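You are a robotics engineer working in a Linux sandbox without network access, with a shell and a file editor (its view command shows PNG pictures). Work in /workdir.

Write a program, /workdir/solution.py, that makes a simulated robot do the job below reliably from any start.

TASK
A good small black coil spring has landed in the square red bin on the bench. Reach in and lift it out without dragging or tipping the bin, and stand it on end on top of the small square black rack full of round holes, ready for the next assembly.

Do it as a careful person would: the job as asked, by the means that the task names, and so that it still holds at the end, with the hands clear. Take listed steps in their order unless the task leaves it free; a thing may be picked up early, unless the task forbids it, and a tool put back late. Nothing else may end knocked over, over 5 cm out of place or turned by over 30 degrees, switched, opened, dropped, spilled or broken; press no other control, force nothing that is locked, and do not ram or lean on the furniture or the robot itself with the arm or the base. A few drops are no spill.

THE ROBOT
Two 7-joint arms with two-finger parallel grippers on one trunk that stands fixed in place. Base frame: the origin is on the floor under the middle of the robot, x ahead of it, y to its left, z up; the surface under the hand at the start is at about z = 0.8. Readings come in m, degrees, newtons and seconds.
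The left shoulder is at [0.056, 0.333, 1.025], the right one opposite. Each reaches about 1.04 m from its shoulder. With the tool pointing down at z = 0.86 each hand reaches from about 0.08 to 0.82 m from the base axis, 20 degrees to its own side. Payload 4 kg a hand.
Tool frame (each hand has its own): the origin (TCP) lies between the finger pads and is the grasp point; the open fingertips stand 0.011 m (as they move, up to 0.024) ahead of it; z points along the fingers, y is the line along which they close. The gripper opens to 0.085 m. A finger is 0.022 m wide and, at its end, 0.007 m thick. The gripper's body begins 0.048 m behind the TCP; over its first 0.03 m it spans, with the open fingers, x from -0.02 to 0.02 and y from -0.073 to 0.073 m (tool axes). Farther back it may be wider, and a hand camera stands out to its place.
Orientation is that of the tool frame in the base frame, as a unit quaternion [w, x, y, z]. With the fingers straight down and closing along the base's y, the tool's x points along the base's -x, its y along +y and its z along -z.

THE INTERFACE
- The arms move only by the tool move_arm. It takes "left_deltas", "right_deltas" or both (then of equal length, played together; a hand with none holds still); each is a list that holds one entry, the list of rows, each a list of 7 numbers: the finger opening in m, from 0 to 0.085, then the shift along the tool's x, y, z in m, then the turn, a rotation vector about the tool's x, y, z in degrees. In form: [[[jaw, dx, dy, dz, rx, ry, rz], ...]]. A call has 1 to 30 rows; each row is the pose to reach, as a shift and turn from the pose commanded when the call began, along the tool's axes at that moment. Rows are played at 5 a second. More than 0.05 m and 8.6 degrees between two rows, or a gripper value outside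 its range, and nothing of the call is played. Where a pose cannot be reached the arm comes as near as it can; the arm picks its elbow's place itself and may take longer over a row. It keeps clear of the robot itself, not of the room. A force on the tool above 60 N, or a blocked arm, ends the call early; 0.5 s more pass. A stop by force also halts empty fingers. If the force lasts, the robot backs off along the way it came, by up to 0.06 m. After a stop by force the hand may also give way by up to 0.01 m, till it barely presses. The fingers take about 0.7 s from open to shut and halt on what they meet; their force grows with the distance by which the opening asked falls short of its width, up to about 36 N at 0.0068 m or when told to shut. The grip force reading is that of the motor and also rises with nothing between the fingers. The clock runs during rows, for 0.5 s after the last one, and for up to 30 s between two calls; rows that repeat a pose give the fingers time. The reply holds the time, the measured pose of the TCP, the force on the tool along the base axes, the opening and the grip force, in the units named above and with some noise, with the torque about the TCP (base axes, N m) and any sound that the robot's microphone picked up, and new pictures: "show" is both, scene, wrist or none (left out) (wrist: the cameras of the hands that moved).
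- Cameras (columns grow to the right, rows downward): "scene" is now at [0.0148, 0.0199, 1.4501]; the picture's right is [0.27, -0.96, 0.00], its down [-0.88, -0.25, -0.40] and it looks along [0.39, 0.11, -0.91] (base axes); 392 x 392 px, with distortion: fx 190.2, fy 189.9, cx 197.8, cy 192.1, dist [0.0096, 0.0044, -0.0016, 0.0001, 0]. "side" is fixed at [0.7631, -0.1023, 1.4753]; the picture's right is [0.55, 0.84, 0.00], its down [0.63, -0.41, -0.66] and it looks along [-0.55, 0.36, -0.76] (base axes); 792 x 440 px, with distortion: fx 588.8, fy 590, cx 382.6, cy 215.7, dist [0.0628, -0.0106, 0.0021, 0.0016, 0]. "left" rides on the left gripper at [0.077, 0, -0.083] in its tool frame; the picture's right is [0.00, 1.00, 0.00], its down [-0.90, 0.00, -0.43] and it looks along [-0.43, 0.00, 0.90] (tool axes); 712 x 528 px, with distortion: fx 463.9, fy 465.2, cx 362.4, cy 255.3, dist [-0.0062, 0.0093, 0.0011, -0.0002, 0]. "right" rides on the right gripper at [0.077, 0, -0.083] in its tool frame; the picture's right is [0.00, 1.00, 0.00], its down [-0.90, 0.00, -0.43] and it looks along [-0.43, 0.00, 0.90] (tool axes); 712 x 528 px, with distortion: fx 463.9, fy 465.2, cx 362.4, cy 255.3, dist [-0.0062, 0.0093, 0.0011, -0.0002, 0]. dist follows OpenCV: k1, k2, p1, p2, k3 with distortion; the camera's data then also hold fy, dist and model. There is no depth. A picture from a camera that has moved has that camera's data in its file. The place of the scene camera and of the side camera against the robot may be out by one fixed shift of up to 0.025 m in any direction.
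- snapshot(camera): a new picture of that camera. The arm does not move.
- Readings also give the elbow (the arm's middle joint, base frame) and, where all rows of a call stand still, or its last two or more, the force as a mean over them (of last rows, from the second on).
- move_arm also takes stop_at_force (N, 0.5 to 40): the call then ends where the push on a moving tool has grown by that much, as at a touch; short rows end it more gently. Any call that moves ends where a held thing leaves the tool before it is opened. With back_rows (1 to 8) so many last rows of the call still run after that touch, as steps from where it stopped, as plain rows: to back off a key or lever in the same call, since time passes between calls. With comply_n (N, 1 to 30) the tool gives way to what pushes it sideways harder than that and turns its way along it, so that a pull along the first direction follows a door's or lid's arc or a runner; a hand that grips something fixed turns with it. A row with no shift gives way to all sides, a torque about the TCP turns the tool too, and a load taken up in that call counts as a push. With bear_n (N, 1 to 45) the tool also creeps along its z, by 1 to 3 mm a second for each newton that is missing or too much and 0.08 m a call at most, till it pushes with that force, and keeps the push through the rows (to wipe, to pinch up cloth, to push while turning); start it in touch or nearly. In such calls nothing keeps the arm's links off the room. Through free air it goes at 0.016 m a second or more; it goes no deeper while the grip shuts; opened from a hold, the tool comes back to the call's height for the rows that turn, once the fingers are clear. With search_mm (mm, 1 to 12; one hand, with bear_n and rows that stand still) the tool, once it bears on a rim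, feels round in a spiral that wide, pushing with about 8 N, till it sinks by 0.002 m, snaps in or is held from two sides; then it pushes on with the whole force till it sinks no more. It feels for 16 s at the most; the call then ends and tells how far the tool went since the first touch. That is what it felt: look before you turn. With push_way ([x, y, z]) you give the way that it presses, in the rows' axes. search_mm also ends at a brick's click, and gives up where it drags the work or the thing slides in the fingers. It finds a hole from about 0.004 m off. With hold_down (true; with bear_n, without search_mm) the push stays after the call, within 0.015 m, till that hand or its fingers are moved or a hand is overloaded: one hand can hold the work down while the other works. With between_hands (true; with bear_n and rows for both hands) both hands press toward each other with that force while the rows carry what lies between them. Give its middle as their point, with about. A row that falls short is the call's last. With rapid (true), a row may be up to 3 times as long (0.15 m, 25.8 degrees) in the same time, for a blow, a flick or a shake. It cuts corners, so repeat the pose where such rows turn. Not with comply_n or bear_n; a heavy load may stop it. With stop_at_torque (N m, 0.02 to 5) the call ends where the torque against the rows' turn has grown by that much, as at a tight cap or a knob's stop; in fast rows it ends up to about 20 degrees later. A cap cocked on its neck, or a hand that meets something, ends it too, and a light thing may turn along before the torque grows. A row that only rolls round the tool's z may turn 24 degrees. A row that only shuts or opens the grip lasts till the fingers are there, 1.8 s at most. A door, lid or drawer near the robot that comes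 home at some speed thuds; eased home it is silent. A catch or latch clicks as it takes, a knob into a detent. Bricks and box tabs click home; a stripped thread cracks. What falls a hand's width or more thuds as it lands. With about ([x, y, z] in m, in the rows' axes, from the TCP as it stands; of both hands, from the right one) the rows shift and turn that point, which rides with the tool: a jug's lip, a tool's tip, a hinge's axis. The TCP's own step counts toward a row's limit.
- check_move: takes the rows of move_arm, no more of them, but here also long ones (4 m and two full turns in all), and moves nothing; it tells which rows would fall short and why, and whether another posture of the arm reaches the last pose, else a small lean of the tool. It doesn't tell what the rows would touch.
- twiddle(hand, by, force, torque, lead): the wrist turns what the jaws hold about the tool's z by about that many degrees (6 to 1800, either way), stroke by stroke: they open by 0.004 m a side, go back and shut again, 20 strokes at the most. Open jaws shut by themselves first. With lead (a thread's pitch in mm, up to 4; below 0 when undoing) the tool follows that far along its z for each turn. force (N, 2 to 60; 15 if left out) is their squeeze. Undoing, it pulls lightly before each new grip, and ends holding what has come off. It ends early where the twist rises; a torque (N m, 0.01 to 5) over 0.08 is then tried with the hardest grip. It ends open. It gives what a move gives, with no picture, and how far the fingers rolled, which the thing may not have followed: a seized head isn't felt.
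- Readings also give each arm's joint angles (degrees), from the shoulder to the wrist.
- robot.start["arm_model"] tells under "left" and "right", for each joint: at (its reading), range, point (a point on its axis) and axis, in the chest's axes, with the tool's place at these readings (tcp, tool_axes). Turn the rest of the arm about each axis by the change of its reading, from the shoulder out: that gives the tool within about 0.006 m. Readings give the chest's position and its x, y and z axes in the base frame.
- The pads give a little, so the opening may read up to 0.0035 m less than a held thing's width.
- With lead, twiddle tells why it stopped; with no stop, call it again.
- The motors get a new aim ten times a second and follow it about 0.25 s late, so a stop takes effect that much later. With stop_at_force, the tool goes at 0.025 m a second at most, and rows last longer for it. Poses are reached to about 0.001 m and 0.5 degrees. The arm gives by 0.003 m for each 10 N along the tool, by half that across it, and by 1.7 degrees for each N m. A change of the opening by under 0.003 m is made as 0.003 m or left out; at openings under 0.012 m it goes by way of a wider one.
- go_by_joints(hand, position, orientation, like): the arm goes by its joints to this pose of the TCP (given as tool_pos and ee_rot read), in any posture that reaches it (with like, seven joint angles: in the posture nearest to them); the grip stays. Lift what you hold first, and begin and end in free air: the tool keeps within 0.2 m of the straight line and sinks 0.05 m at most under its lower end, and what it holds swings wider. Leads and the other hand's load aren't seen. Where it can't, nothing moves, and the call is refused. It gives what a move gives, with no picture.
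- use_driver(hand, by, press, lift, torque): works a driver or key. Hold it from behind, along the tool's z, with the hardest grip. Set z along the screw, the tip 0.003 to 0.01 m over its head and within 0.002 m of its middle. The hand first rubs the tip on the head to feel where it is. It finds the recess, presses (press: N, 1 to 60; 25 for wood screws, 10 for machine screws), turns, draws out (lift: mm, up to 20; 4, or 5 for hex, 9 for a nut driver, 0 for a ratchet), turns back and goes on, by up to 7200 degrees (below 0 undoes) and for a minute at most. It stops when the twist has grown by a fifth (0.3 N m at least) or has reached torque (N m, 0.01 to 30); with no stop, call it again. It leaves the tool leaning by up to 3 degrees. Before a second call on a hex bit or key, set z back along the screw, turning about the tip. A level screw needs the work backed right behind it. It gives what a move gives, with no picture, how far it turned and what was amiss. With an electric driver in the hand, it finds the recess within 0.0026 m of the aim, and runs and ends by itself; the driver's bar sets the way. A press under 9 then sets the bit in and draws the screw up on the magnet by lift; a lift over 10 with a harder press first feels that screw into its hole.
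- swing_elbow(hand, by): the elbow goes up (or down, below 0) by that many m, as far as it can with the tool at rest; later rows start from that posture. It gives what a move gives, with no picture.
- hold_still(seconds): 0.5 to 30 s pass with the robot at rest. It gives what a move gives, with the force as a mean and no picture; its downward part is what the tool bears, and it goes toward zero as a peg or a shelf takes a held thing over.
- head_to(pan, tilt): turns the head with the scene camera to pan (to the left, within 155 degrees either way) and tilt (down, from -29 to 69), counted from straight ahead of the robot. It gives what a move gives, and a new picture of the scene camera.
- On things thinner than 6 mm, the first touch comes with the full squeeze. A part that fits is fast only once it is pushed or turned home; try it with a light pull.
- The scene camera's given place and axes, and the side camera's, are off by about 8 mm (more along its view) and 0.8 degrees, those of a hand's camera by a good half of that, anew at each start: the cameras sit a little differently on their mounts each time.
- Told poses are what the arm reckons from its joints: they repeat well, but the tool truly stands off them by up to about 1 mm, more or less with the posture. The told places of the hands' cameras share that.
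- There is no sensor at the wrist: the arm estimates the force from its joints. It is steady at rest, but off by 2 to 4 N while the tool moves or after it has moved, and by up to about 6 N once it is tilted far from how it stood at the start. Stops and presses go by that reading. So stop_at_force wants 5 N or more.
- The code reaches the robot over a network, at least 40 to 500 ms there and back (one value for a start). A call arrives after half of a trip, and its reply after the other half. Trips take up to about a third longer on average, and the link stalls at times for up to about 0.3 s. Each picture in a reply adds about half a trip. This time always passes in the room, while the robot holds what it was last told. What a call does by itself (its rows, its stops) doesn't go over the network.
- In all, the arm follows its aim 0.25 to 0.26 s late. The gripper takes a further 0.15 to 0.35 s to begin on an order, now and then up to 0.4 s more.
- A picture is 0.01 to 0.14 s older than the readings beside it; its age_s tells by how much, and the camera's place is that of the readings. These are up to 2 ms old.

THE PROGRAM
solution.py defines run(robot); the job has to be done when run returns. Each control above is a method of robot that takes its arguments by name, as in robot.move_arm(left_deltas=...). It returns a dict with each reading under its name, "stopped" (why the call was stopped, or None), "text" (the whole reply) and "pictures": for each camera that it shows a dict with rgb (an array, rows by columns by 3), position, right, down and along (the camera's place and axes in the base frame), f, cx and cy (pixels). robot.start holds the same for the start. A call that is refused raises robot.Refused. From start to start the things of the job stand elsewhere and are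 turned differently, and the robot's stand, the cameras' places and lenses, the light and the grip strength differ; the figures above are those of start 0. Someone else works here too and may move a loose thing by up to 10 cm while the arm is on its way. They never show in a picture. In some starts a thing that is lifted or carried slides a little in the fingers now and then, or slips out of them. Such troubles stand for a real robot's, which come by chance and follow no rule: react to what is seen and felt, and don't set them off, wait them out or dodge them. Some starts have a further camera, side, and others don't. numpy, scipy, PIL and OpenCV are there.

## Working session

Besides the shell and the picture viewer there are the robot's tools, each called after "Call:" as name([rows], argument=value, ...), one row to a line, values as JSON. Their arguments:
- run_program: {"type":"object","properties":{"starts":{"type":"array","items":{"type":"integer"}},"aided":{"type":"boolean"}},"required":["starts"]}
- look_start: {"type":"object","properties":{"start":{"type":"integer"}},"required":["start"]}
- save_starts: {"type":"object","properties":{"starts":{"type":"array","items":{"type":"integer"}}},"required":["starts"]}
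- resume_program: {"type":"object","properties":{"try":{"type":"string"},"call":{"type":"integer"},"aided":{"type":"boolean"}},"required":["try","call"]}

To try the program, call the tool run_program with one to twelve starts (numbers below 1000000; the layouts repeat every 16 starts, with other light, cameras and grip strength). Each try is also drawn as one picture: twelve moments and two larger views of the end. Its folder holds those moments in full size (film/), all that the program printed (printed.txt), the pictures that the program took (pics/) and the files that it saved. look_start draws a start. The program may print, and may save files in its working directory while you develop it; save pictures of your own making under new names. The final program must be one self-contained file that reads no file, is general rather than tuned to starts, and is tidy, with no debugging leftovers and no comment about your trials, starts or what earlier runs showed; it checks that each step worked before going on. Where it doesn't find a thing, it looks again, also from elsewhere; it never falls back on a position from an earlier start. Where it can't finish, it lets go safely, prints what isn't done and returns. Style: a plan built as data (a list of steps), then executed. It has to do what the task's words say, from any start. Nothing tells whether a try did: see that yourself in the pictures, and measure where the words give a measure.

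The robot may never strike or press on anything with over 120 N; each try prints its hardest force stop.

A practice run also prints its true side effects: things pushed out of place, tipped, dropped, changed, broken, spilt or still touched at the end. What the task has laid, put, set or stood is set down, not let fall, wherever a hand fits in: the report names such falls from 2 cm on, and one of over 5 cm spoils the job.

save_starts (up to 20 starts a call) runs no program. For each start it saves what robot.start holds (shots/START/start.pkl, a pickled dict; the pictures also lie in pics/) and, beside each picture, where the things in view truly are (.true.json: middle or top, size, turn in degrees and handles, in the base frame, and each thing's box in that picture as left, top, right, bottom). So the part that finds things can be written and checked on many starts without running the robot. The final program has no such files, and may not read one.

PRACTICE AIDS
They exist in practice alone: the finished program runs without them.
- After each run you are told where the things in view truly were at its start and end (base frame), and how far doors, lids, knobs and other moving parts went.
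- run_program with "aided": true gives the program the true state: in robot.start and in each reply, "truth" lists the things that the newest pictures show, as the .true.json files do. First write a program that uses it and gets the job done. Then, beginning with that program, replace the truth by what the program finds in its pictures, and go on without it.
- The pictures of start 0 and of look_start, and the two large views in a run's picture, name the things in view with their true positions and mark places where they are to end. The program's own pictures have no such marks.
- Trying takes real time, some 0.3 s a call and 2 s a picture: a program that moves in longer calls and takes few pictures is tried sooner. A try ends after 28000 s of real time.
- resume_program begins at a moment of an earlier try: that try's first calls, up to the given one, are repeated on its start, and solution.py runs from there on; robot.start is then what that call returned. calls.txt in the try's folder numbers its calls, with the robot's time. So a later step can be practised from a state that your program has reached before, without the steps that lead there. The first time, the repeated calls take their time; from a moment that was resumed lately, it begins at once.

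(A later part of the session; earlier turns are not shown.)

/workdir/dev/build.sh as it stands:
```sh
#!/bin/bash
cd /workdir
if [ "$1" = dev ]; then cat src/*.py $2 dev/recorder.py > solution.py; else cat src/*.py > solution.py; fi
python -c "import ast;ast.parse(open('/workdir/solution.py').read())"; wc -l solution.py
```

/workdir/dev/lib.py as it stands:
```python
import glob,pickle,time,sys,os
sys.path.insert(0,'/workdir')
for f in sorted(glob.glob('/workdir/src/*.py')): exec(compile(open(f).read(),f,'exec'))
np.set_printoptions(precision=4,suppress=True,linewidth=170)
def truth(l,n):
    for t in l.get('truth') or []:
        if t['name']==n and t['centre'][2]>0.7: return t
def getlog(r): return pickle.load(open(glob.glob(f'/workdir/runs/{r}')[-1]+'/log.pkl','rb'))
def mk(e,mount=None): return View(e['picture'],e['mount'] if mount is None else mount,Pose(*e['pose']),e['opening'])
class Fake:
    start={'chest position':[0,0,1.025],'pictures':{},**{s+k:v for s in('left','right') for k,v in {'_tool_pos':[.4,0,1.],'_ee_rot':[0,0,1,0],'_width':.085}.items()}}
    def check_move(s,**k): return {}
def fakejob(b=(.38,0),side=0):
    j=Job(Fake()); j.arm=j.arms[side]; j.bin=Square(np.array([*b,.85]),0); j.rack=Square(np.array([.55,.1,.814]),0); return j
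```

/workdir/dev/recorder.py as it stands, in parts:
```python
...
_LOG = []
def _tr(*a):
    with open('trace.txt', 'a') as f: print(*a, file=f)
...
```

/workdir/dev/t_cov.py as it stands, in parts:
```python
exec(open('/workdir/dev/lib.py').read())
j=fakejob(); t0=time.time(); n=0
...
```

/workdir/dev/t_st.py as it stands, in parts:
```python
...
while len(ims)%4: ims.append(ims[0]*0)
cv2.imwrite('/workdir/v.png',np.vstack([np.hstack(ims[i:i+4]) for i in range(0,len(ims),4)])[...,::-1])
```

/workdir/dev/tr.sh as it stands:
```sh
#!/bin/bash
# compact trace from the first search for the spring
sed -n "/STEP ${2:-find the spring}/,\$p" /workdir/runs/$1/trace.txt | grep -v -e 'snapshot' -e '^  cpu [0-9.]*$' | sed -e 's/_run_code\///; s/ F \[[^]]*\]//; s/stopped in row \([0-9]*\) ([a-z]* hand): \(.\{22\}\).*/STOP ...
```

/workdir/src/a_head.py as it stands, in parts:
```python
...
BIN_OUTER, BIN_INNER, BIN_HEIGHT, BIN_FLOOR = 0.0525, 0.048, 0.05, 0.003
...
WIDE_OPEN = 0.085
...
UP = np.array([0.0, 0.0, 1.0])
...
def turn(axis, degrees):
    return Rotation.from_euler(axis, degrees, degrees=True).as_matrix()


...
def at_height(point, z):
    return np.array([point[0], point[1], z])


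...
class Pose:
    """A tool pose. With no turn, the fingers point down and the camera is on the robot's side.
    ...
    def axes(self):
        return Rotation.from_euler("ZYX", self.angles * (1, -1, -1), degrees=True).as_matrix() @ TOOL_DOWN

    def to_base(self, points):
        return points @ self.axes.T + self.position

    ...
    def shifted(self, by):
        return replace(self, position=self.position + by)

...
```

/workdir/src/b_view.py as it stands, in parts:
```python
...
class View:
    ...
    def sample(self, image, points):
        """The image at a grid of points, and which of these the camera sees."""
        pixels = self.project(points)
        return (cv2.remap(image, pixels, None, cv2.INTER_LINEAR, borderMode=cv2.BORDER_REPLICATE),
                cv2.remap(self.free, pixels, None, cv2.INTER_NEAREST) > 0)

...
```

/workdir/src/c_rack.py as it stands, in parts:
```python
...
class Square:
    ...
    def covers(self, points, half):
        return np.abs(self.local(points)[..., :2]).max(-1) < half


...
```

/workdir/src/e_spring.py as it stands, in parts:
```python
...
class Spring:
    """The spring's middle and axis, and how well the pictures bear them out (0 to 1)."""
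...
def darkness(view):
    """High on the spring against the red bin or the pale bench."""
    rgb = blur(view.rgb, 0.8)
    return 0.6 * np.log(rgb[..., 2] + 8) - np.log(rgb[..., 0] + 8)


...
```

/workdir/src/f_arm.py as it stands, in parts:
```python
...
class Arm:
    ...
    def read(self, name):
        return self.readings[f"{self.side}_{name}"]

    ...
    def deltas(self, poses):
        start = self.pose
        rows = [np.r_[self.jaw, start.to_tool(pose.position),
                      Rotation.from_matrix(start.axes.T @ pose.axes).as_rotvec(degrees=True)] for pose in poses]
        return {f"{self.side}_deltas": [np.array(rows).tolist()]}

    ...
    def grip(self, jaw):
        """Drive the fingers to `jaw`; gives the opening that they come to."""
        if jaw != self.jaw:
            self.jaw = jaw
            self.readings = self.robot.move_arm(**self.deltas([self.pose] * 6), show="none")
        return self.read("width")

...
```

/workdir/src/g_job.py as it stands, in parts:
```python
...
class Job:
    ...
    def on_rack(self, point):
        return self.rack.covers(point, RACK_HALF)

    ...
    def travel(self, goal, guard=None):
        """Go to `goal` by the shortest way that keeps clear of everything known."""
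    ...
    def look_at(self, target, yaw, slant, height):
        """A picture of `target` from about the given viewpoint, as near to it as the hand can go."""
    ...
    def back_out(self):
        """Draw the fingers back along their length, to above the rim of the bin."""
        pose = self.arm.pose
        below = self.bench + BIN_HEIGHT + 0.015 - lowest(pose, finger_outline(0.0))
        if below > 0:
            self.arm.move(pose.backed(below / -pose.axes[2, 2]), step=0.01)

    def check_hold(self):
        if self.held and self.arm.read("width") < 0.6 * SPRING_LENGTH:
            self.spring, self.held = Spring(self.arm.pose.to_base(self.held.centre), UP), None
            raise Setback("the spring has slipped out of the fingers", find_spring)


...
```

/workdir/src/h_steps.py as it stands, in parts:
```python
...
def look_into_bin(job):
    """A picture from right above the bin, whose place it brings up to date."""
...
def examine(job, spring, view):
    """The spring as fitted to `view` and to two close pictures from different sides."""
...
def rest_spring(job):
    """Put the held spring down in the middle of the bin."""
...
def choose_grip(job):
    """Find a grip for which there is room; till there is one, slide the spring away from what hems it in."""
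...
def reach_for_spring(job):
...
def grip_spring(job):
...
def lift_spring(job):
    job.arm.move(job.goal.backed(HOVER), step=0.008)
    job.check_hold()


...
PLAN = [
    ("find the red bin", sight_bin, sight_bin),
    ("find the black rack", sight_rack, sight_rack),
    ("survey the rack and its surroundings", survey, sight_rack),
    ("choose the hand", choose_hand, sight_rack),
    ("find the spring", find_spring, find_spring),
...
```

```bash
cd /workdir; sed -i 's/| cut -c1-150$/| cut -c1-150 | head -${3:-70}/' dev/tr.sh; cat > dev/t_c2.py <<'E'
exec(open('/workdir/dev/lib.py').read())
L=getlog('009_start6'); log=L['log']
keep=[e for e in log if 'find_spring' in e['tag']][:16]
pickle.dump(dict(L,log=[e for e in log if 'find_spring' not in e['tag']]+keep),open('/workdir/runs/009_start6/log.pkl','wb'))
def crop(v,c,cue=None,sp=None):
    g=(np.arange(200)-99.5)*0.00016; U,W=np.meshgrid(g,g); P=c+U[...,None]*v.axes[:,0]+W[...,None]*v.axes[:,1]
    if cue is None: im=v.sample(v.rgb,P)[0].astype(float); im=(255*np.clip(im/np.percentile(im,99),0,1)**.7).astype(np.uint8)
    else:
        im=v.sample(cue,P)[0]; im=np.repeat(np.uint8(255*(im-im.min())/np.ptp(im))[...,None],3,2)
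    return im
L7=getlog('007_start6')['log']; k7=[e for e in L7 if 'find_spring' in e['tag']]
items=[(keep[0],[.4124,.0307,.8102]),(keep[1],[.4124,.0307,.8102]),(keep[2],[.4124,.0307,.8102]),(keep[0],[.349,.008,.8102]),(keep[3],[.349,.008,.8102]),(k7[0],[.39,.05,.808]),(k7[2],[.4293,.014,.808])]
cols=[]
for e,c in items:
    v=mk(e); cols.append(np.vstack([crop(v,np.array(c)),crop(v,np.array(c),darkness(v))]))
cv2.imwrite('/workdir/v.png',np.hstack(cols)[...,::-1])
E
python dev/t_c2.py; rm -rf runs/009_start6/pics
```

```text
(no output)
```

View /workdir/v.png

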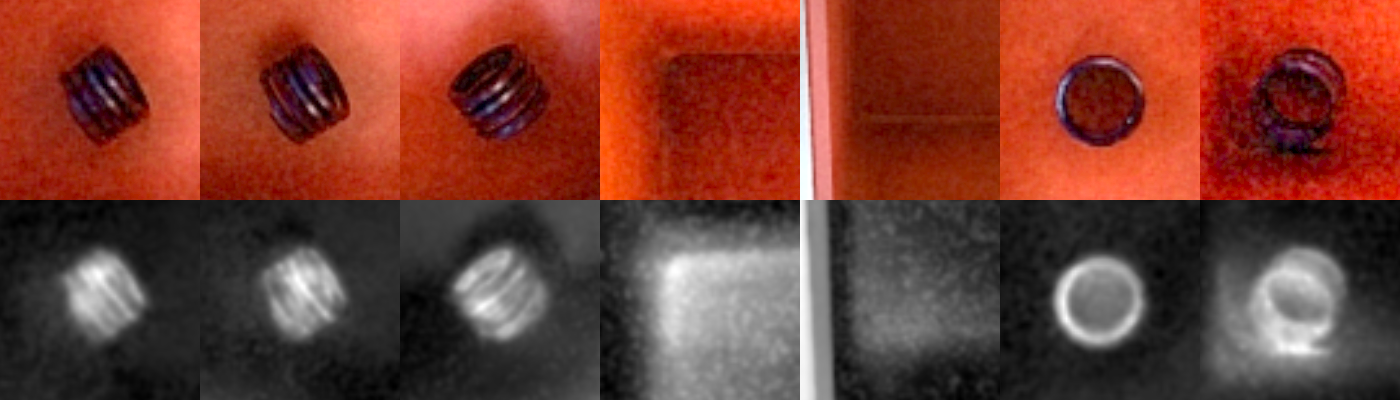

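```bash
cd /workdir; cat > dev/x_collect.py <<'E'


def _truth_spring(job):
    o = job.robot.move_arm(**job.arm.deltas([job.arm.pose] * 5), show="scene")
    for t in o["truth"]:
        if t["name"] == "coil spring": return t
def find_spring(job):
    job.back_out(); job.arm.grip(WIDE_OPEN)
    t = _truth_spring(job) or job.robot.T.get("coil spring")
    c = np.array(t["centre"])
    if c[2] < 0.79: raise SystemExit
    if job.bin.covers(c, BIN_OUTER): view = look_into_bin(job)
    elif job.on_rack(c): view = job.look_at(job.rack.top, 0, 20, 0.2)
    else: view = job.look_at(at_height(c + np.r_[RNG.uniform(-.05, .05, 2), 0], .8), 0, 12, 0.26)
    t = _truth_spring(job) or t; c = np.array(t["centre"])
    _LOG[-1]["truth"] = job.robot.last["truth"]
    job.spring = Spring(c, UP if t["tilt"] < 45 or t["tilt"] > 135 else turn("z", t["yaw"])[:, 0], 1.0)
    s = examine(job, job.spring, view)
    if not job.spring.standing and not s.standing: job.spring.axis = s.axis
    _tr("CASE", c, t["yaw"], t["tilt"], "bin", np.round((c - job.bin.top)[:2] * 1000), "rack", np.round((c - job.rack.top)[:2] * 1000))
    job.unmoved = True
def collect(job):
    global RNG
    RNG = np.random.default_rng(int(abs(job.robot.start["left_tool_pos"][0]) * 1e4))
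    arm = job.arm
    for i in range(7):
        try:
            find_spring(job); was = job.spring
            choose_grip(job); reach_for_spring(job); grip_spring(job); lift_spring(job)
            if not was.standing and RNG.random() < 0.6:
                rest_spring(job); _tr("RESTED", job.goal.angles); continue
            kind = RNG.choice(["bin", "bin", "way", "way", "rack"])
            spot = {"bin": job.bin.top + np.r_[RNG.choice([-1, 1], 2) * RNG.uniform(.015, .04, 2), 0], "rack": job.rack.top + np.r_[RNG.uniform(-.015, .015, 2), 0], "way": job.bin.top + (job.rack.top - job.bin.top) * RNG.uniform(.4, .8)}[kind]
            pose = Pose(np.zeros(3), 0, RNG.choice([0, 0, 15, 25]))
            job.travel(pose.shifted(at_height(spot, 0.872) - pose.to_base(job.held.centre)))
            job.held = None; arm.grip(0.04); _tr("DROP", kind, spot[:2], pose.pitch)
        except Setback as e:
            _tr("  SETBACK", e)
            if job.held: job.held = None; arm.grip(0.04)
        except SystemExit:
            return
PLAN[4:] = [("collect", collect, collect)]
E
dev/build.sh dev dev/x_collect.py
```

```text
1353 solution.py
```

Call:
run_program(starts=[0,2,7,9,21,20], aided=true)

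```text
start 0: the program ran to its end; ended at 833 s after 426 calls; force stops 0; side effects: spring tipped; reject bin was pushed out of place; picture: runs/010_start0/film.png
truly, at the start (base frame, m): coil spring middle [0.38, 0.013, 0.808], turned -90.0 degrees; black pin rack middle [0.489, 0.194, 0.807], turned 88.0 degrees; reject bin middle [0.38, 0.013, 0.825], turned -90.0 degrees; housing cap middle [0.52, 0.438, 0.825], turned -90.0 degrees; cylinder housing middle [0.535, 0.368, 0.814], turned -90.0 degrees; cylinder housing middle [0.535, 0.288, 0.814], turned -90.0 degrees; housing tray middle [0.535, 0.328, 0.814], turned -90.0 degrees; assembled cylinder middle [0.52, 0.438, 0.811], turned -90.0 degrees; housing cap middle [0.525, 0.513, 0.825], turned -90.0 degrees; assembled cylinder middle [0.525, 0.513, 0.811], turned -90.0 degrees; index card middle [0.515, 0.073, 0.801], turned -90.0 degrees; workpiece pallet middle [0.532, -0.21, 0.823], turned -90.0 degrees; roller bearing middle [0.665, 0.368, 0.813], turned -90.0 degrees; roller bearing middle [0.665, 0.288, 0.813], turned -90.0 degrees; bearing tray middle [0.665, 0.328, 0.814], turned -90.0 degrees; cylinder housing middle [0.525, 0.588, 0.812], turned -90.0 degrees
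truly, at the end (base frame, m): coil spring middle [0.335, 0.065, 0.81], turned -45.0 degrees; black pin rack middle [0.489, 0.194, 0.807], turned 88.0 degrees; reject bin middle [0.334, 0.065, 0.825], turned -91.0 degrees; index card middle [0.515, 0.073, 0.801], turned -90.0 degrees; cylinder housing middle [0.535, 0.288, 0.814], turned -90.0 degrees; housing tray middle [0.535, 0.328, 0.814], turned -90.0 degrees; workpiece pallet middle [0.532, -0.21, 0.823], turned -90.0 degrees; cylinder housing middle [0.535, 0.368, 0.814], turned -90.0 degrees; roller bearing middle [0.665, 0.288, 0.813], turned -90.0 degrees; cylinder housing middle [0.698, -0.144, 0.825], turned -90.0 degrees; housing cap middle [0.52, 0.438, 0.825], turned -90.0 degrees; assembled cylinder middle [0.52, 0.438, 0.811], turned -90.0 degrees; bearing tray middle [0.665, 0.328, 0.814], turned -90.0 degrees; clear spring tube middle [0.777, 0.009, 0.94], turned -90.0 degrees
truly, parts that move: magazine pusher slides from 0 (shut) to 52 (open) mm: -0 at the start, -0 to -0 on the way, -0 at the end; left cupboard door turns from 0 (shut) to 110 (open) degrees: 0 at the start, 0 to 0 on the way, 0 at the end
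The spring stands on the rack.

start 2: the program ran to its end; ended at 373 s after 242 calls; force stops 0; side effects: spring tipped; picture: runs/010_start2/film.png
truly, at the start (base frame, m): coil spring middle [0.308, -0.05, 0.808], turned -90.0 degrees; black pin rack middle [0.475, -0.11, 0.807], turned 49.0 degrees; reject bin middle [0.308, -0.05, 0.825], turned -90.0 degrees; index card middle [0.443, 0.01, 0.801], turned -90.0 degrees; cylinder housing middle [0.463, 0.225, 0.814], turned -90.0 degrees; housing tray middle [0.463, 0.265, 0.814], turned -90.0 degrees; roller bearing middle [0.593, 0.225, 0.813], turned -90.0 degrees; workpiece pallet middle [0.532, -0.31, 0.823], turned -90.0 degrees; cylinder housing middle [0.463, 0.305, 0.814], turned -90.0 degrees; bearing tray middle [0.593, 0.265, 0.814], turned -90.0 degrees; roller bearing middle [0.593, 0.305, 0.813], turned -90.0 degrees; housing cap middle [0.448, 0.375, 0.825], turned -90.0 degrees; clear spring tube middle [0.777, -0.091, 0.94], turned -90.0 degrees; assembled cylinder middle [0.448, 0.375, 0.811], turned -90.0 degrees; cylinder housing middle [0.698, -0.244, 0.825], turned -90.0 degrees; housing cap middle [0.453, 0.45, 0.825], turned -90.0 degrees
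truly, at the end (base frame, m): coil spring middle [0.307, -0.051, 0.81], turned 135.0 degrees; black pin rack middle [0.476, -0.111, 0.807], turned 49.0 degrees; reject bin middle [0.308, -0.05, 0.825], turned -90.0 degrees; index card middle [0.443, 0.01, 0.801], turned -90.0 degrees; housing cap middle [0.448, 0.375, 0.825], turned -90.0 degrees; cylinder housing middle [0.463, 0.225, 0.814], turned -90.0 degrees; housing cap middle [0.453, 0.45, 0.825], turned -90.0 degrees; assembled cylinder middle [0.448, 0.375, 0.811], turned -90.0 degrees; cylinder housing middle [0.463, 0.305, 0.814], turned -90.0 degrees; assembled cylinder middle [0.453, 0.45, 0.811], turned -90.0 degrees; workpiece pallet middle [0.532, -0.31, 0.823], turned -90.0 degrees; housing tray middle [0.463, 0.265, 0.814], turned -90.0 degrees; supply breaker middle [0.328, -0.23, 0.567], turned to 30.0 degrees (shut -30.0, open 30.0); cylinder housing middle [0.453, 0.525, 0.812], turned -90.0 degrees; roller bearing middle [0.593, 0.305, 0.813], turned -90.0 degrees; roller bearing middle [0.593, 0.225, 0.813], turned -90.0 degrees
truly, parts that move: supply breaker turns from -30 (shut) to 30 (open) degrees: 30 at the start, 30 to 30 on the way, 30 at the end
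The spring stands on the rack.

start 7: the program ran to its end; ended at 533 s after 295 calls; force stops 0; side effects: spring tipped; picture: runs/010_start7/film.png
truly, at the start (base frame, m): coil spring middle [0.349, 0.05, 0.808], turned -90.0 degrees; black pin rack middle [0.418, 0.208, 0.807], turned 177.0 degrees; reject bin middle [0.349, 0.05, 0.825], turned -90.0 degrees; cylinder housing middle [0.504, 0.405, 0.814], turned -90.0 degrees; housing tray middle [0.504, 0.365, 0.814], turned -90.0 degrees; housing cap middle [0.489, 0.475, 0.825], turned -90.0 degrees; cylinder housing middle [0.504, 0.325, 0.814], turned -90.0 degrees; assembled cylinder middle [0.489, 0.475, 0.811], turned -90.0 degrees; roller bearing middle [0.634, 0.405, 0.813], turned -90.0 degrees; bearing tray middle [0.634, 0.365, 0.814], turned -90.0 degrees; roller bearing middle [0.634, 0.325, 0.813], turned -90.0 degrees; housing cap middle [0.494, 0.55, 0.825], turned -90.0 degrees; assembled cylinder middle [0.494, 0.55, 0.811], turned -90.0 degrees; index card middle [0.484, 0.11, 0.801], turned -90.0 degrees; passed tray middle [0.629, 0.55, 0.814], turned -90.0 degrees; cylinder housing middle [0.494, 0.625, 0.812], turned -90.0 degrees
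truly, at the end (base frame, m): coil spring middle [0.349, 0.032, 0.81], turned -45.0 degrees; black pin rack middle [0.418, 0.208, 0.807], turned 177.0 degrees; reject bin middle [0.348, 0.033, 0.825], turned -91.0 degrees; index card middle [0.484, 0.11, 0.801], turned -90.0 degrees; workpiece pallet middle [0.532, -0.21, 0.823], turned -90.0 degrees; cylinder housing middle [0.504, 0.325, 0.814], turned -90.0 degrees; housing tray middle [0.504, 0.365, 0.814], turned -90.0 degrees; cylinder housing middle [0.698, -0.144, 0.825], turned -90.0 degrees; cylinder housing middle [0.504, 0.405, 0.814], turned -90.0 degrees; roller bearing middle [0.634, 0.325, 0.813], turned -90.0 degrees; clear spring tube middle [0.777, 0.009, 0.94], turned -90.0 degrees; magazine pusher middle [0.747, -0.147, 0.825], slid to -0.0 (shut 0.0, open 0.052); bearing tray middle [0.634, 0.365, 0.814], turned -90.0 degrees
truly, parts that move: magazine pusher slides from 0 (shut) to 52 (open) mm: -0 at the start, -0 to -0 on the way, -0 at the end; left cupboard door turns from 0 (shut) to 110 (open) degrees: 0 at the start, 0 to 0 on the way, 0 at the end; right cupboard door turns from 0 (shut) to 110 (open) degrees: 0 at the start, 0 to 0 on the way, 0 at the end
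The spring stands on the rack.

start 9: the program ran to its end; ended at 356 s after 215 calls; force stops 0; side effects: spring tipped; picture: runs/010_start9/film.png
truly, at the start (base frame, m): coil spring middle [0.313, 0.0, 0.808], turned -90.0 degrees; black pin rack middle [0.437, 0.185, 0.807], turned 3.0 degrees; reject bin middle [0.313, 0.0, 0.825], turned -90.0 degrees; housing cap middle [0.458, 0.5, 0.825], turned -90.0 degrees; housing cap middle [0.453, 0.425, 0.825], turned -90.0 degrees; passed tray middle [0.593, 0.5, 0.814], turned -90.0 degrees; assembled cylinder middle [0.458, 0.5, 0.811], turned -90.0 degrees; assembled cylinder middle [0.453, 0.425, 0.811], turned -90.0 degrees; roller bearing middle [0.598, 0.355, 0.813], turned -90.0 degrees; cylinder housing middle [0.468, 0.355, 0.814], turned -90.0 degrees; cylinder housing middle [0.458, 0.575, 0.812], turned -90.0 degrees; bearing tray middle [0.598, 0.315, 0.814], turned -90.0 degrees; housing tray middle [0.468, 0.315, 0.814], turned -90.0 degrees; roller bearing middle [0.598, 0.275, 0.813], turned -90.0 degrees; cylinder housing middle [0.468, 0.275, 0.814], turned -90.0 degrees; tare button middle [0.563, 0.688, 0.829], slid to -0.0 (shut 0.0, open 0.003)
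truly, at the end (base frame, m): coil spring middle [0.276, -0.04, 0.81], turned -136.0 degrees; black pin rack middle [0.437, 0.185, 0.807], turned 3.0 degrees; reject bin middle [0.314, -0.001, 0.825], turned -90.0 degrees; index card middle [0.448, 0.06, 0.801], turned -90.0 degrees; cylinder housing middle [0.468, 0.275, 0.814], turned -90.0 degrees; workpiece pallet middle [0.532, -0.26, 0.823], turned -90.0 degrees; housing tray middle [0.468, 0.315, 0.814], turned -90.0 degrees; cylinder housing middle [0.468, 0.355, 0.814], turned -90.0 degrees; roller bearing middle [0.598, 0.275, 0.813], turned -90.0 degrees; bearing tray middle [0.598, 0.315, 0.814], turned -90.0 degrees; cylinder housing middle [0.698, -0.194, 0.825], turned -90.0 degrees
truly, parts that move: tare button slides from 0 (shut) to 3 (open) mm: -0 at the start, -0 to -0 on the way, -0 at the end; jog right button slides from 0 (shut) to 3 (open) mm: -0 at the start, -0 to -0 on the way, -0 at the end; arm home button slides from 0 (shut) to 3 (open) mm: -0 at the start, -0 to -0 on the way, -0 at the end; left cupboard door turns from 0 (shut) to 110 (open) degrees: 0 at the start, 0 to 0 on the way, 0 at the end; right cupboard door turns from 0 (shut) to 110 (open) degrees: 0 at the start, 0 to 0 on the way, 0 at the end; magazine pusher slides from 0 (shut) to 52 (open) mm: -0 at the start, -0 to -0 on the way, -0 at the end
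The spring stands on the rack.

start 21: the program ran to its end; ended at 325 s after 186 calls; force stops 0; side effects: spring tipped; picture: runs/010_start21/film.png
truly, at the start (base frame, m): coil spring middle [0.271, -0.05, 0.808], turned -90.0 degrees; black pin rack middle [0.399, -0.129, 0.807], turned -1.0 degrees; reject bin middle [0.271, -0.05, 0.825], turned -90.0 degrees; index card middle [0.406, 0.01, 0.801], turned -90.0 degrees; workpiece pallet middle [0.532, -0.31, 0.823], turned -90.0 degrees; cylinder housing middle [0.426, 0.225, 0.814], turned -90.0 degrees; housing tray middle [0.426, 0.265, 0.814], turned -90.0 degrees; roller bearing middle [0.556, 0.225, 0.813], turned -90.0 degrees; cylinder housing middle [0.426, 0.305, 0.814], turned -90.0 degrees; bearing tray middle [0.556, 0.265, 0.814], turned -90.0 degrees; roller bearing middle [0.556, 0.305, 0.813], turned -90.0 degrees; housing cap middle [0.411, 0.375, 0.825], turned -90.0 degrees; cylinder housing middle [0.698, -0.244, 0.825], turned -90.0 degrees; assembled cylinder middle [0.411, 0.375, 0.811], turned -90.0 degrees; clear spring tube middle [0.777, -0.091, 0.94], turned -90.0 degrees
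truly, at the end (base frame, m): 
The spring stands on the rack.

start 20: the program ran to its end; ended at 336 s after 196 calls; force stops 0; side effects: spring tipped; spring was dropped, not set down; picture: runs/010_start20/film.png
truly, at the start (base frame, m): coil spring middle [0.313, -0.05, 0.808], turned -90.0 degrees; black pin rack middle [0.556, 0.066, 0.807], turned -108.0 degrees; reject bin middle [0.313, -0.05, 0.825], turned -90.0 degrees; workpiece pallet middle [0.532, -0.31, 0.823], turned -90.0 degrees; cylinder housing middle [0.698, -0.244, 0.825], turned -90.0 degrees; cylinder housing middle [0.468, 0.225, 0.814], turned -90.0 degrees; clear spring tube middle [0.777, -0.091, 0.94], turned -90.0 degrees; housing tray middle [0.468, 0.265, 0.814], turned -90.0 degrees; magazine pusher middle [0.747, -0.247, 0.825], slid to -0.0 (shut 0.0, open 0.052); index card middle [0.448, 0.01, 0.801], turned -90.0 degrees; cylinder housing middle [0.468, 0.305, 0.814], turned -90.0 degrees; roller bearing middle [0.598, 0.225, 0.813], turned -90.0 degrees; housing cap middle [0.453, 0.375, 0.825], turned -90.0 degrees; bearing tray middle [0.598, 0.265, 0.814], turned -90.0 degrees; assembled cylinder middle [0.453, 0.375, 0.811], turned -90.0 degrees; roller bearing middle [0.598, 0.305, 0.813], turned -90.0 degrees
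truly, at the end (base frame, m): 
truly, parts that move: magazine pusher slides from 0 (shut) to 52 (open) mm: -0 at the start, -0 to -0 on the way, -0 at the end; left cupboard door turns from 0 (shut) to 110 (open) degrees: 0 at the start, 0 to 0 on the way, 0 at the end; right cupboard door turns from 0 (shut) to 110 (open) degrees: 0 at the start, 0 to 0 on the way, 0 at the end
The spring stands on the rack.
```

```bash
cd /workdir; for s in 0 2 7 9 21 20; do echo "== $s"; grep -E "CASE|DROP|RESTED|SETBACK|TRUE reject" runs/010_start$s/trace.txt | sed 's/  */ /g; s/reject bin/BIN/; s/\[[0-9. -]*\] \(-*[0-9.]* [0-9]* bin\)/\1/; s/ rack \[.*//' | cut -c1-70 | head -${N:-26} | paste -sd'|' ; done
```

```text
== 0
 TRUE BIN [0.38, 0.013, 0.825] -90.0 0|CASE -90.0 0 bin [ 0. -0.]| SETBACK the fingers met something on the way in|CASE -90.0 0 bin [-15. 27.]|DROP bin [ 0.4189 -0.0084] 0|CASE -179.0 0 bin [ 38. -34.]|CASE -179.0 0 bin [ 34. -29.]|CASE -178.0 0 bin [ 26. -22.]|CASE -177.0 0 bin [ 18. -13.]|DROP bin [0.3506 0.0343] 25|CASE -6.0 90 bin [ 21. -42.]| TRUE BIN [0.379, 0.016, 0.825] -90.0 0|CASE -5.0 90 bin [ 22. -39.]| TRUE BIN [0.38, 0.018, 0.825] -89.0 0|CASE -4.0 90 bin [ 22. -38.]| TRUE BIN [0.375, 0.023, 0.825] -90.0 0|CASE -4.0 90 bin [ 22. -37.]| TRUE BIN [0.37, 0.028, 0.825] -90.0 0|CASE -4.0 90 bin [ 21. -36.]| TRUE BIN [0.366, 0.034, 0.825] -90.0 0|CASE -4.0 90 bin [ 20. -36.]| TRUE BIN [0.361, 0.039, 0.825] -90.0 0|CASE -3.0 90 bin [ 20. -34.]| SETBACK the fingers have no room beside the spring|CASE -3.0 90 bin [ 20. -34.]| TRUE BIN [0.353, 0.045, 0.825] -90.0 0
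== 2
 TRUE BIN [0.308, -0.05, 0.825] -90.0 0|CASE -90.0 0 bin [-0. 0.]|DROP way [ 0.4366 -0.0973] 15|CASE 157.0 90 bin [ 71. -18.]|RESTED [0. 0. 0.]|CASE -180.0 90 bin [ 2. -0.]|RESTED [-45. 0. 0.]|CASE 135.0 90 bin [-1. 0.]|RESTED [-45. -6. 0.]|CASE 135.0 90 bin [ 1. -2.]|RESTED [-45. 3. 0.]|CASE 134.0 90 bin [-2. 2.]|RESTED [-45. -6. 0.]|CASE 134.0 90 bin [ 0. -0.]|RESTED [-45. 0. 0.]
== 7
 TRUE BIN [0.349, 0.05, 0.825] -90.0 0|CASE -90.0 0 bin [1. 1.]|DROP way [0.4017 0.171 ] 0|CASE 9.0 90 bin [71. 50.]|RESTED [45. 0. 0.]|CASE 44.0 90 bin [0. 0.]|RESTED [-45. -6. 0.]|CASE 4.0 90 bin [0. 1.]|DROP way [0.4006 0.1685] 15|CASE -109.0 0 bin [75. 93.]|DROP bin [0.3658 0.0764] 0|CASE -90.0 90 bin [18. 42.]| TRUE BIN [0.349, 0.047, 0.825] -90.0 0|CASE -90.0 90 bin [19. 41.]| TRUE BIN [0.349, 0.042, 0.825] -90.0 0|CASE -90.0 90 bin [20. 41.]| TRUE BIN [0.348, 0.037, 0.825] -91.0 0|CASE -90.0 90 bin [20. 41.]| TRUE BIN [0.348, 0.033, 0.825] -91.0 0|CASE -91.0 90 bin [19. 40.]|RESTED [90. -3. 0.]|CASE -90.0 90 bin [-0. -1.]|RESTED [-45. -6. 0.]
== 9
 TRUE BIN [0.313, 0.0, 0.825] -90.0 0|CASE -90.0 0 bin [-0. 0.]|DROP way [0.3661 0.0785] 0|CASE -90.0 0 bin [53. 78.]|DROP bin [0.2853 0.0236] 0|CASE -132.0 0 bin [-26. 25.]|CASE -132.0 0 bin [-16. 15.]| SETBACK the spring has slipped out of the fingers|CASE 121.0 90 bin [ 77. 205.]|DROP way [0.4073 0.1395] 25|CASE -115.0 90 bin [127. 80.]|RESTED [45. 3. 0.]|CASE -134.0 90 bin [-2. -2.]|RESTED [45. -6. 0.]|CASE -135.0 90 bin [ 0. -0.]| SETBACK the spring has slipped out of the fingers
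== 21
 TRUE BIN [0.271, -0.05, 0.825] -90.0 0|CASE -90.0 0 bin [ 1. -0.]| SETBACK the fingers did not close on the spring|CASE -89.0 0 bin [ 26. -17.]|DROP way [ 0.3286 -0.0858] 0|CASE 15.0 90 bin [ 90. -59.]|CASE 15.0 90 bin [ 89. -61.]|DROP bin [ 0.2357 -0.0151] 0|CASE -165.0 90 bin [11. 39.]|DROP bin [ 0.2396 -0.0713] 0|CASE -165.0 90 bin [-38. 2.]|DROP bin [ 0.2909 -0.0334] 0|CASE -1.0 92 bin [19. 17.]| SETBACK the fingers did not close on the spring|CASE -1.0 92 bin [19. 17.]| SETBACK the fingers did not close on the spring
== 20
 TRUE BIN [0.313, -0.05, 0.825] -90.0 0|CASE -90.0 0 bin [0. 0.]|DROP bin [ 0.3397 -0.0817] 0|CASE -65.0 0 bin [ 25. -30.]|CASE -65.0 0 bin [ 17. -21.]|DROP way [0.439 0.0099] 0|CASE -1.0 0 bin [124. 55.]|DROP way [0.4251 0.0033] 25|CASE -4.0 0 bin [130. 53.]|DROP bin [ 0.3348 -0.0169] 0|CASE -67.0 90 bin [-12. 11.]| SETBACK the spring has slipped out of the fingers|CASE -140.0 90 bin [-13. 19.]|DROP way [0.4484 0.0142] 15|CASE 69.0 180 bin [165. 64.]|DROP bin [ 0.2947 -0.0753] 25
```

```bash
cd /workdir; for s in 0 7; do echo == $s; grep -A7 -E "touch_down/move" runs/010_start$s/trace.txt | grep -E "slide_spring|TRUE" | grep -v travel | sed -e 's/.*slide_spring\///; s/stopped in row \([0-9]*\).*/STOP\1/; s/  */ /g; s/ w 0[.0-9]*//; s/left t //' | cut -c1-100 | sed -n "$([ $s = 0 ] && echo '1,6p;19,34p' || echo '1,14p')"; done; grep -B8 -A2 "did not close" runs/010_start21/trace.txt | grep -v -e fit -e snapshot| sed 's/  */ /g' | cut -c1-140 | sed -n '1,22p'
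```

```text
== 0
touch_down/move 127.3 [0.4124, -0.0197, 0.8466] [90. 0. -0.] F [-0.2, 1.0, 0.9] 
touch_down/move 131.3 [0.4126, -0.0206, 0.8368] [90. -0. -0.] F [0.4, 0.0, 2.5] STOP17
move 133.4 [0.4068, -0.0146, 0.8367] [90. -0. 0.] F [-0.6, -0.2, 4.0] 
 TRUE coil spring [0.414, -0.016, 0.808] -179.0 0
back_out/move 135.6 [0.4067, -0.0143, 0.8886] [90. -0. 0.] F [-0.3, 0.0, -0.4] 
touch_down/move 163.8 [0.4125, -0.0171, 0.8467] [0. 0. 0.] F [-1.2, 0.5, 1.5] 
 TRUE coil spring [0.401, -0.024, 0.81] -5.0 89
 TRUE reject bin [0.379, 0.016, 0.825] -90.0 0
back_out/move 283.3 [0.4, -0.0137, 0.8887] [90. -0. -0.] F [-0.3, 1.5, 1.1] 
touch_down/move 316.8 [0.4013, -0.019, 0.8516] [90. -0. 0.] F [-1.1, 1.1, 1.4] 
touch_down/move 321.6 [0.4015, -0.0192, 0.84] [91. -0. -0.] F [0.6, 1.8, 1.4] STOP20
move 323.8 [0.4017, -0.01, 0.84] [91. -0. -0.] F [-0.2, 0.4, 2.0] 
 TRUE coil spring [0.402, -0.02, 0.81] -4.0 90
 TRUE reject bin [0.38, 0.018, 0.825] -89.0 0
back_out/move 325.9 [0.4013, -0.01, 0.8891] [91. -0. -0.] F [-1.2, 1.3, 0.1] 
touch_down/move 355.9 [0.403, -0.0172, 0.8509] [91. 0. 0.] F [-2.3, 1.3, -0.1] 
touch_down/move 360.3 [0.4028, -0.0172, 0.8401] [91. 0. 0.] F [-0.3, 0.5, 0.8] STOP19
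move 363.1 [0.3939, -0.0076, 0.84] [91. 0. 0.] F [-0.8, 0.7, 3.2] 
 TRUE coil spring [0.397, -0.014, 0.81] -4.0 90
 TRUE reject bin [0.375, 0.023, 0.825] -90.0 0
back_out/move 365.1 [0.3939, -0.0075, 0.8883] [91. 0. 0.] F [-1.9, 1.3, 0.4] 
touch_down/move 396.9 [0.3978, -0.0122, 0.8508] [91. 0. 0.] F [-1.5, 1.1, 1.4] 
== 7
 TRUE coil spring [0.347, 0.048, 0.82] 45.0 90
 TRUE coil spring [0.347, 0.048, 0.81] 45.0 90
 TRUE coil spring [0.348, 0.05, 0.82] 6.0 88
 TRUE coil spring [0.347, 0.05, 0.81] 6.0 88
touch_down/move 299.6 [0.3658, 0.084, 0.8511] [90. 0. -0.] F [-0.8, -0.4, 0.6] 
touch_down/move 303.9 [0.3659, 0.0839, 0.8401] [90. 0. -0.] F [-0.8, 0.4, 1.3] STOP18
move 306.2 [0.3664, 0.0768, 0.8401] [90. 0. -0.] F [-1.4, 1.2, 2.9] 
 TRUE coil spring [0.367, 0.087, 0.81] -90.0 90
 TRUE reject bin [0.349, 0.047, 0.825] -90.0 0
back_out/move 308.4 [0.3658, 0.0761, 0.8886] [90. -0. 0.] F [-0.2, 0.2, -0.8] 
touch_down/move 337.7 [0.367, 0.081, 0.8511] [90. -0. 0.] F [-0.2, 0.2, -0.4] 
touch_down/move 342.1 [0.3671, 0.0808, 0.8401] [90. -0. 0.] F [-0.6, 0.2, 1.0] STOP18
move 344.2 [0.3664, 0.0725, 0.84] [90. -0. 0.] F [0.4, 0.8, 2.1] 
 TRUE coil spring [0.367, 0.082, 0.81] -90.0 90
 reach_for_spring/travel/move right t 64.5 [0.2711, -0.0506, 0.8883] [45. 0. -0.] w 0.0296 F [-2.0, 0.2, -3.4] 
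 collect/reach_for_spring/move right t 68.0 [0.2712, -0.0498, 0.8308] [45. -0. 0.] w 0.0296 F [-0.1, 0.0, 1.0] stopped in row 14 (right hand
 TRUE coil spring [0.296, -0.067, 0.808] -89.0 0
 collect/reach_for_spring/move right t 69.2 [0.2712, -0.0497, 0.8317] [45. -0. 0.] w 0.0296 F [0.5, 0.3, 0.8] 
 collect/grip_spring/grip right t 71.6 [0.2712, -0.0498, 0.8316] [45. -0. 0.] w 0.0 F [0.6, 0.3, 0.6] 
 collect/grip_spring/grip right t 73.8 [0.2712, -0.0498, 0.8316] [45. -0. 0.] w 0.0299 F [0.4, 0.5, 0.8] 
 SETBACK the fingers did not close on the spring
 find_spring/back_out/move right t 76.0 [0.2712, -0.0497, 0.8892] [45. -0. 0.] w 0.0299 F [-1.0, 0.1, -2.0] 
 collect/find_spring/grip right t 78.7 [0.2712, -0.0496, 0.8892] [45. -0. 0.] w 0.0852 F [-1.2, 0.2, -2.0] 
--
CASE [ 0.29 -0.033 0.872] -1.0 92 bin [19. 17.] rack [-109. 96.]
 collect/reach_for_spring/grip right t 279.4 [0.2906, -0.0308, 0.9585] [-90. -0. 0.] w 0.0299 F [-0.4, 1.3, -2.0] 
 reach_for_spring/travel/move right t 283.7 [0.3176, -0.0332, 0.9479] [ -1. -22. 0.] w 0.0299 F [-0.5, 0.2, -1.3] 
 collect/reach_for_spring/move right t 287.3 [0.2954, -0.0327, 0.8932] [ -1. -22. -0.] w 0.0299 F [1.1, -0.5, -1.1] 
 collect/grip_spring/grip right t 289.9 [0.2954, -0.0327, 0.8932] [ -1. -22. -0.] w 0.0 F [1.0, -0.4, -1.1] 
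 collect/grip_spring/grip right t 292.7 [0.2954, -0.0326, 0.8932] [ -1. -22. -0.] w 0.0299 F [1.1, -0.3, -0.9] 
 SETBACK the fingers did not close on the spring
 collect/find_spring/grip right t 295.3 [0.2954, -0.0327, 0.8932] [ -1. -22. -0.] w 0.0852 F [1.0, -0.3, -1.0] 
 collect/find_spring/_truth_spring right t 296.9 [0.2954, -0.0327, 0.8932] [ -1. -22. -0.] w 0.0852 F [1.0, -0.3, -1.1] 
--
CASE [ 0.29 -0.033 0.872] -1.0 92 bin [19. 17.] rack [-109. 96.]
 collect/reach_for_spring/grip right t 310.3 [0.2904, -0.0299, 0.9588] [-90. -1. 0.] w 0.0304 F [-1.8, -1.1, -2.3] 
```

```bash
cd /workdir; ls; ls src dev runs; cat dev/build.sh; wc -l src/*.py
```

```text
common.py
dev
m_left.png
m_right.png
m_scene.png
m_side.png
pics
runs
shots
solution.py
src
start0
v.png
v2.png
v3.png
dev:
base.py
build.sh
geo.py
lib.py
mounts.pkl
mounts_old.pkl
obst.pkl
proto.py
recorder.py
solution_aided.py
t_c2.py
t_cal.py
t_cov.py
t_crop.py
t_guess.py
t_ov.py
t_pad.py
t_sp.py
t_st.py
t_x.py
tr.sh
x_collect.py
x_drag.py
x_geo.py

runs:
002_start15
004_start12
004_start18
004_start8
005_start0
005_start1
005_start10
005_start11
005_start13
005_start14
005_start3
005_start4
005_start5
005_start6
005_start7
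005_start9
006_start0
007_start10
007_start6
007_start8
008_start6
009_start6
010_start0
010_start2
010_start20
010_start21
010_start7
010_start9

src:
a_head.py
b_view.py
c_rack.py
d_stereo.py
e_spring.py
f_arm.py
g_job.py
h_steps.py
#!/bin/bash
cd /workdir
if [ "$1" = dev ]; then cat src/*.py $2 dev/recorder.py > solution.py; else cat src/*.py > solution.py; fi
python -c "import ast;ast.parse(open('/workdir/solution.py').read())"; wc -l solution.py
  193 src/a_head.py
  144 src/b_view.py
   98 src/c_rack.py
   60 src/d_stereo.py
  111 src/e_spring.py
   72 src/f_arm.py
  253 src/g_job.py
  319 src/h_steps.py
 1250 total
```

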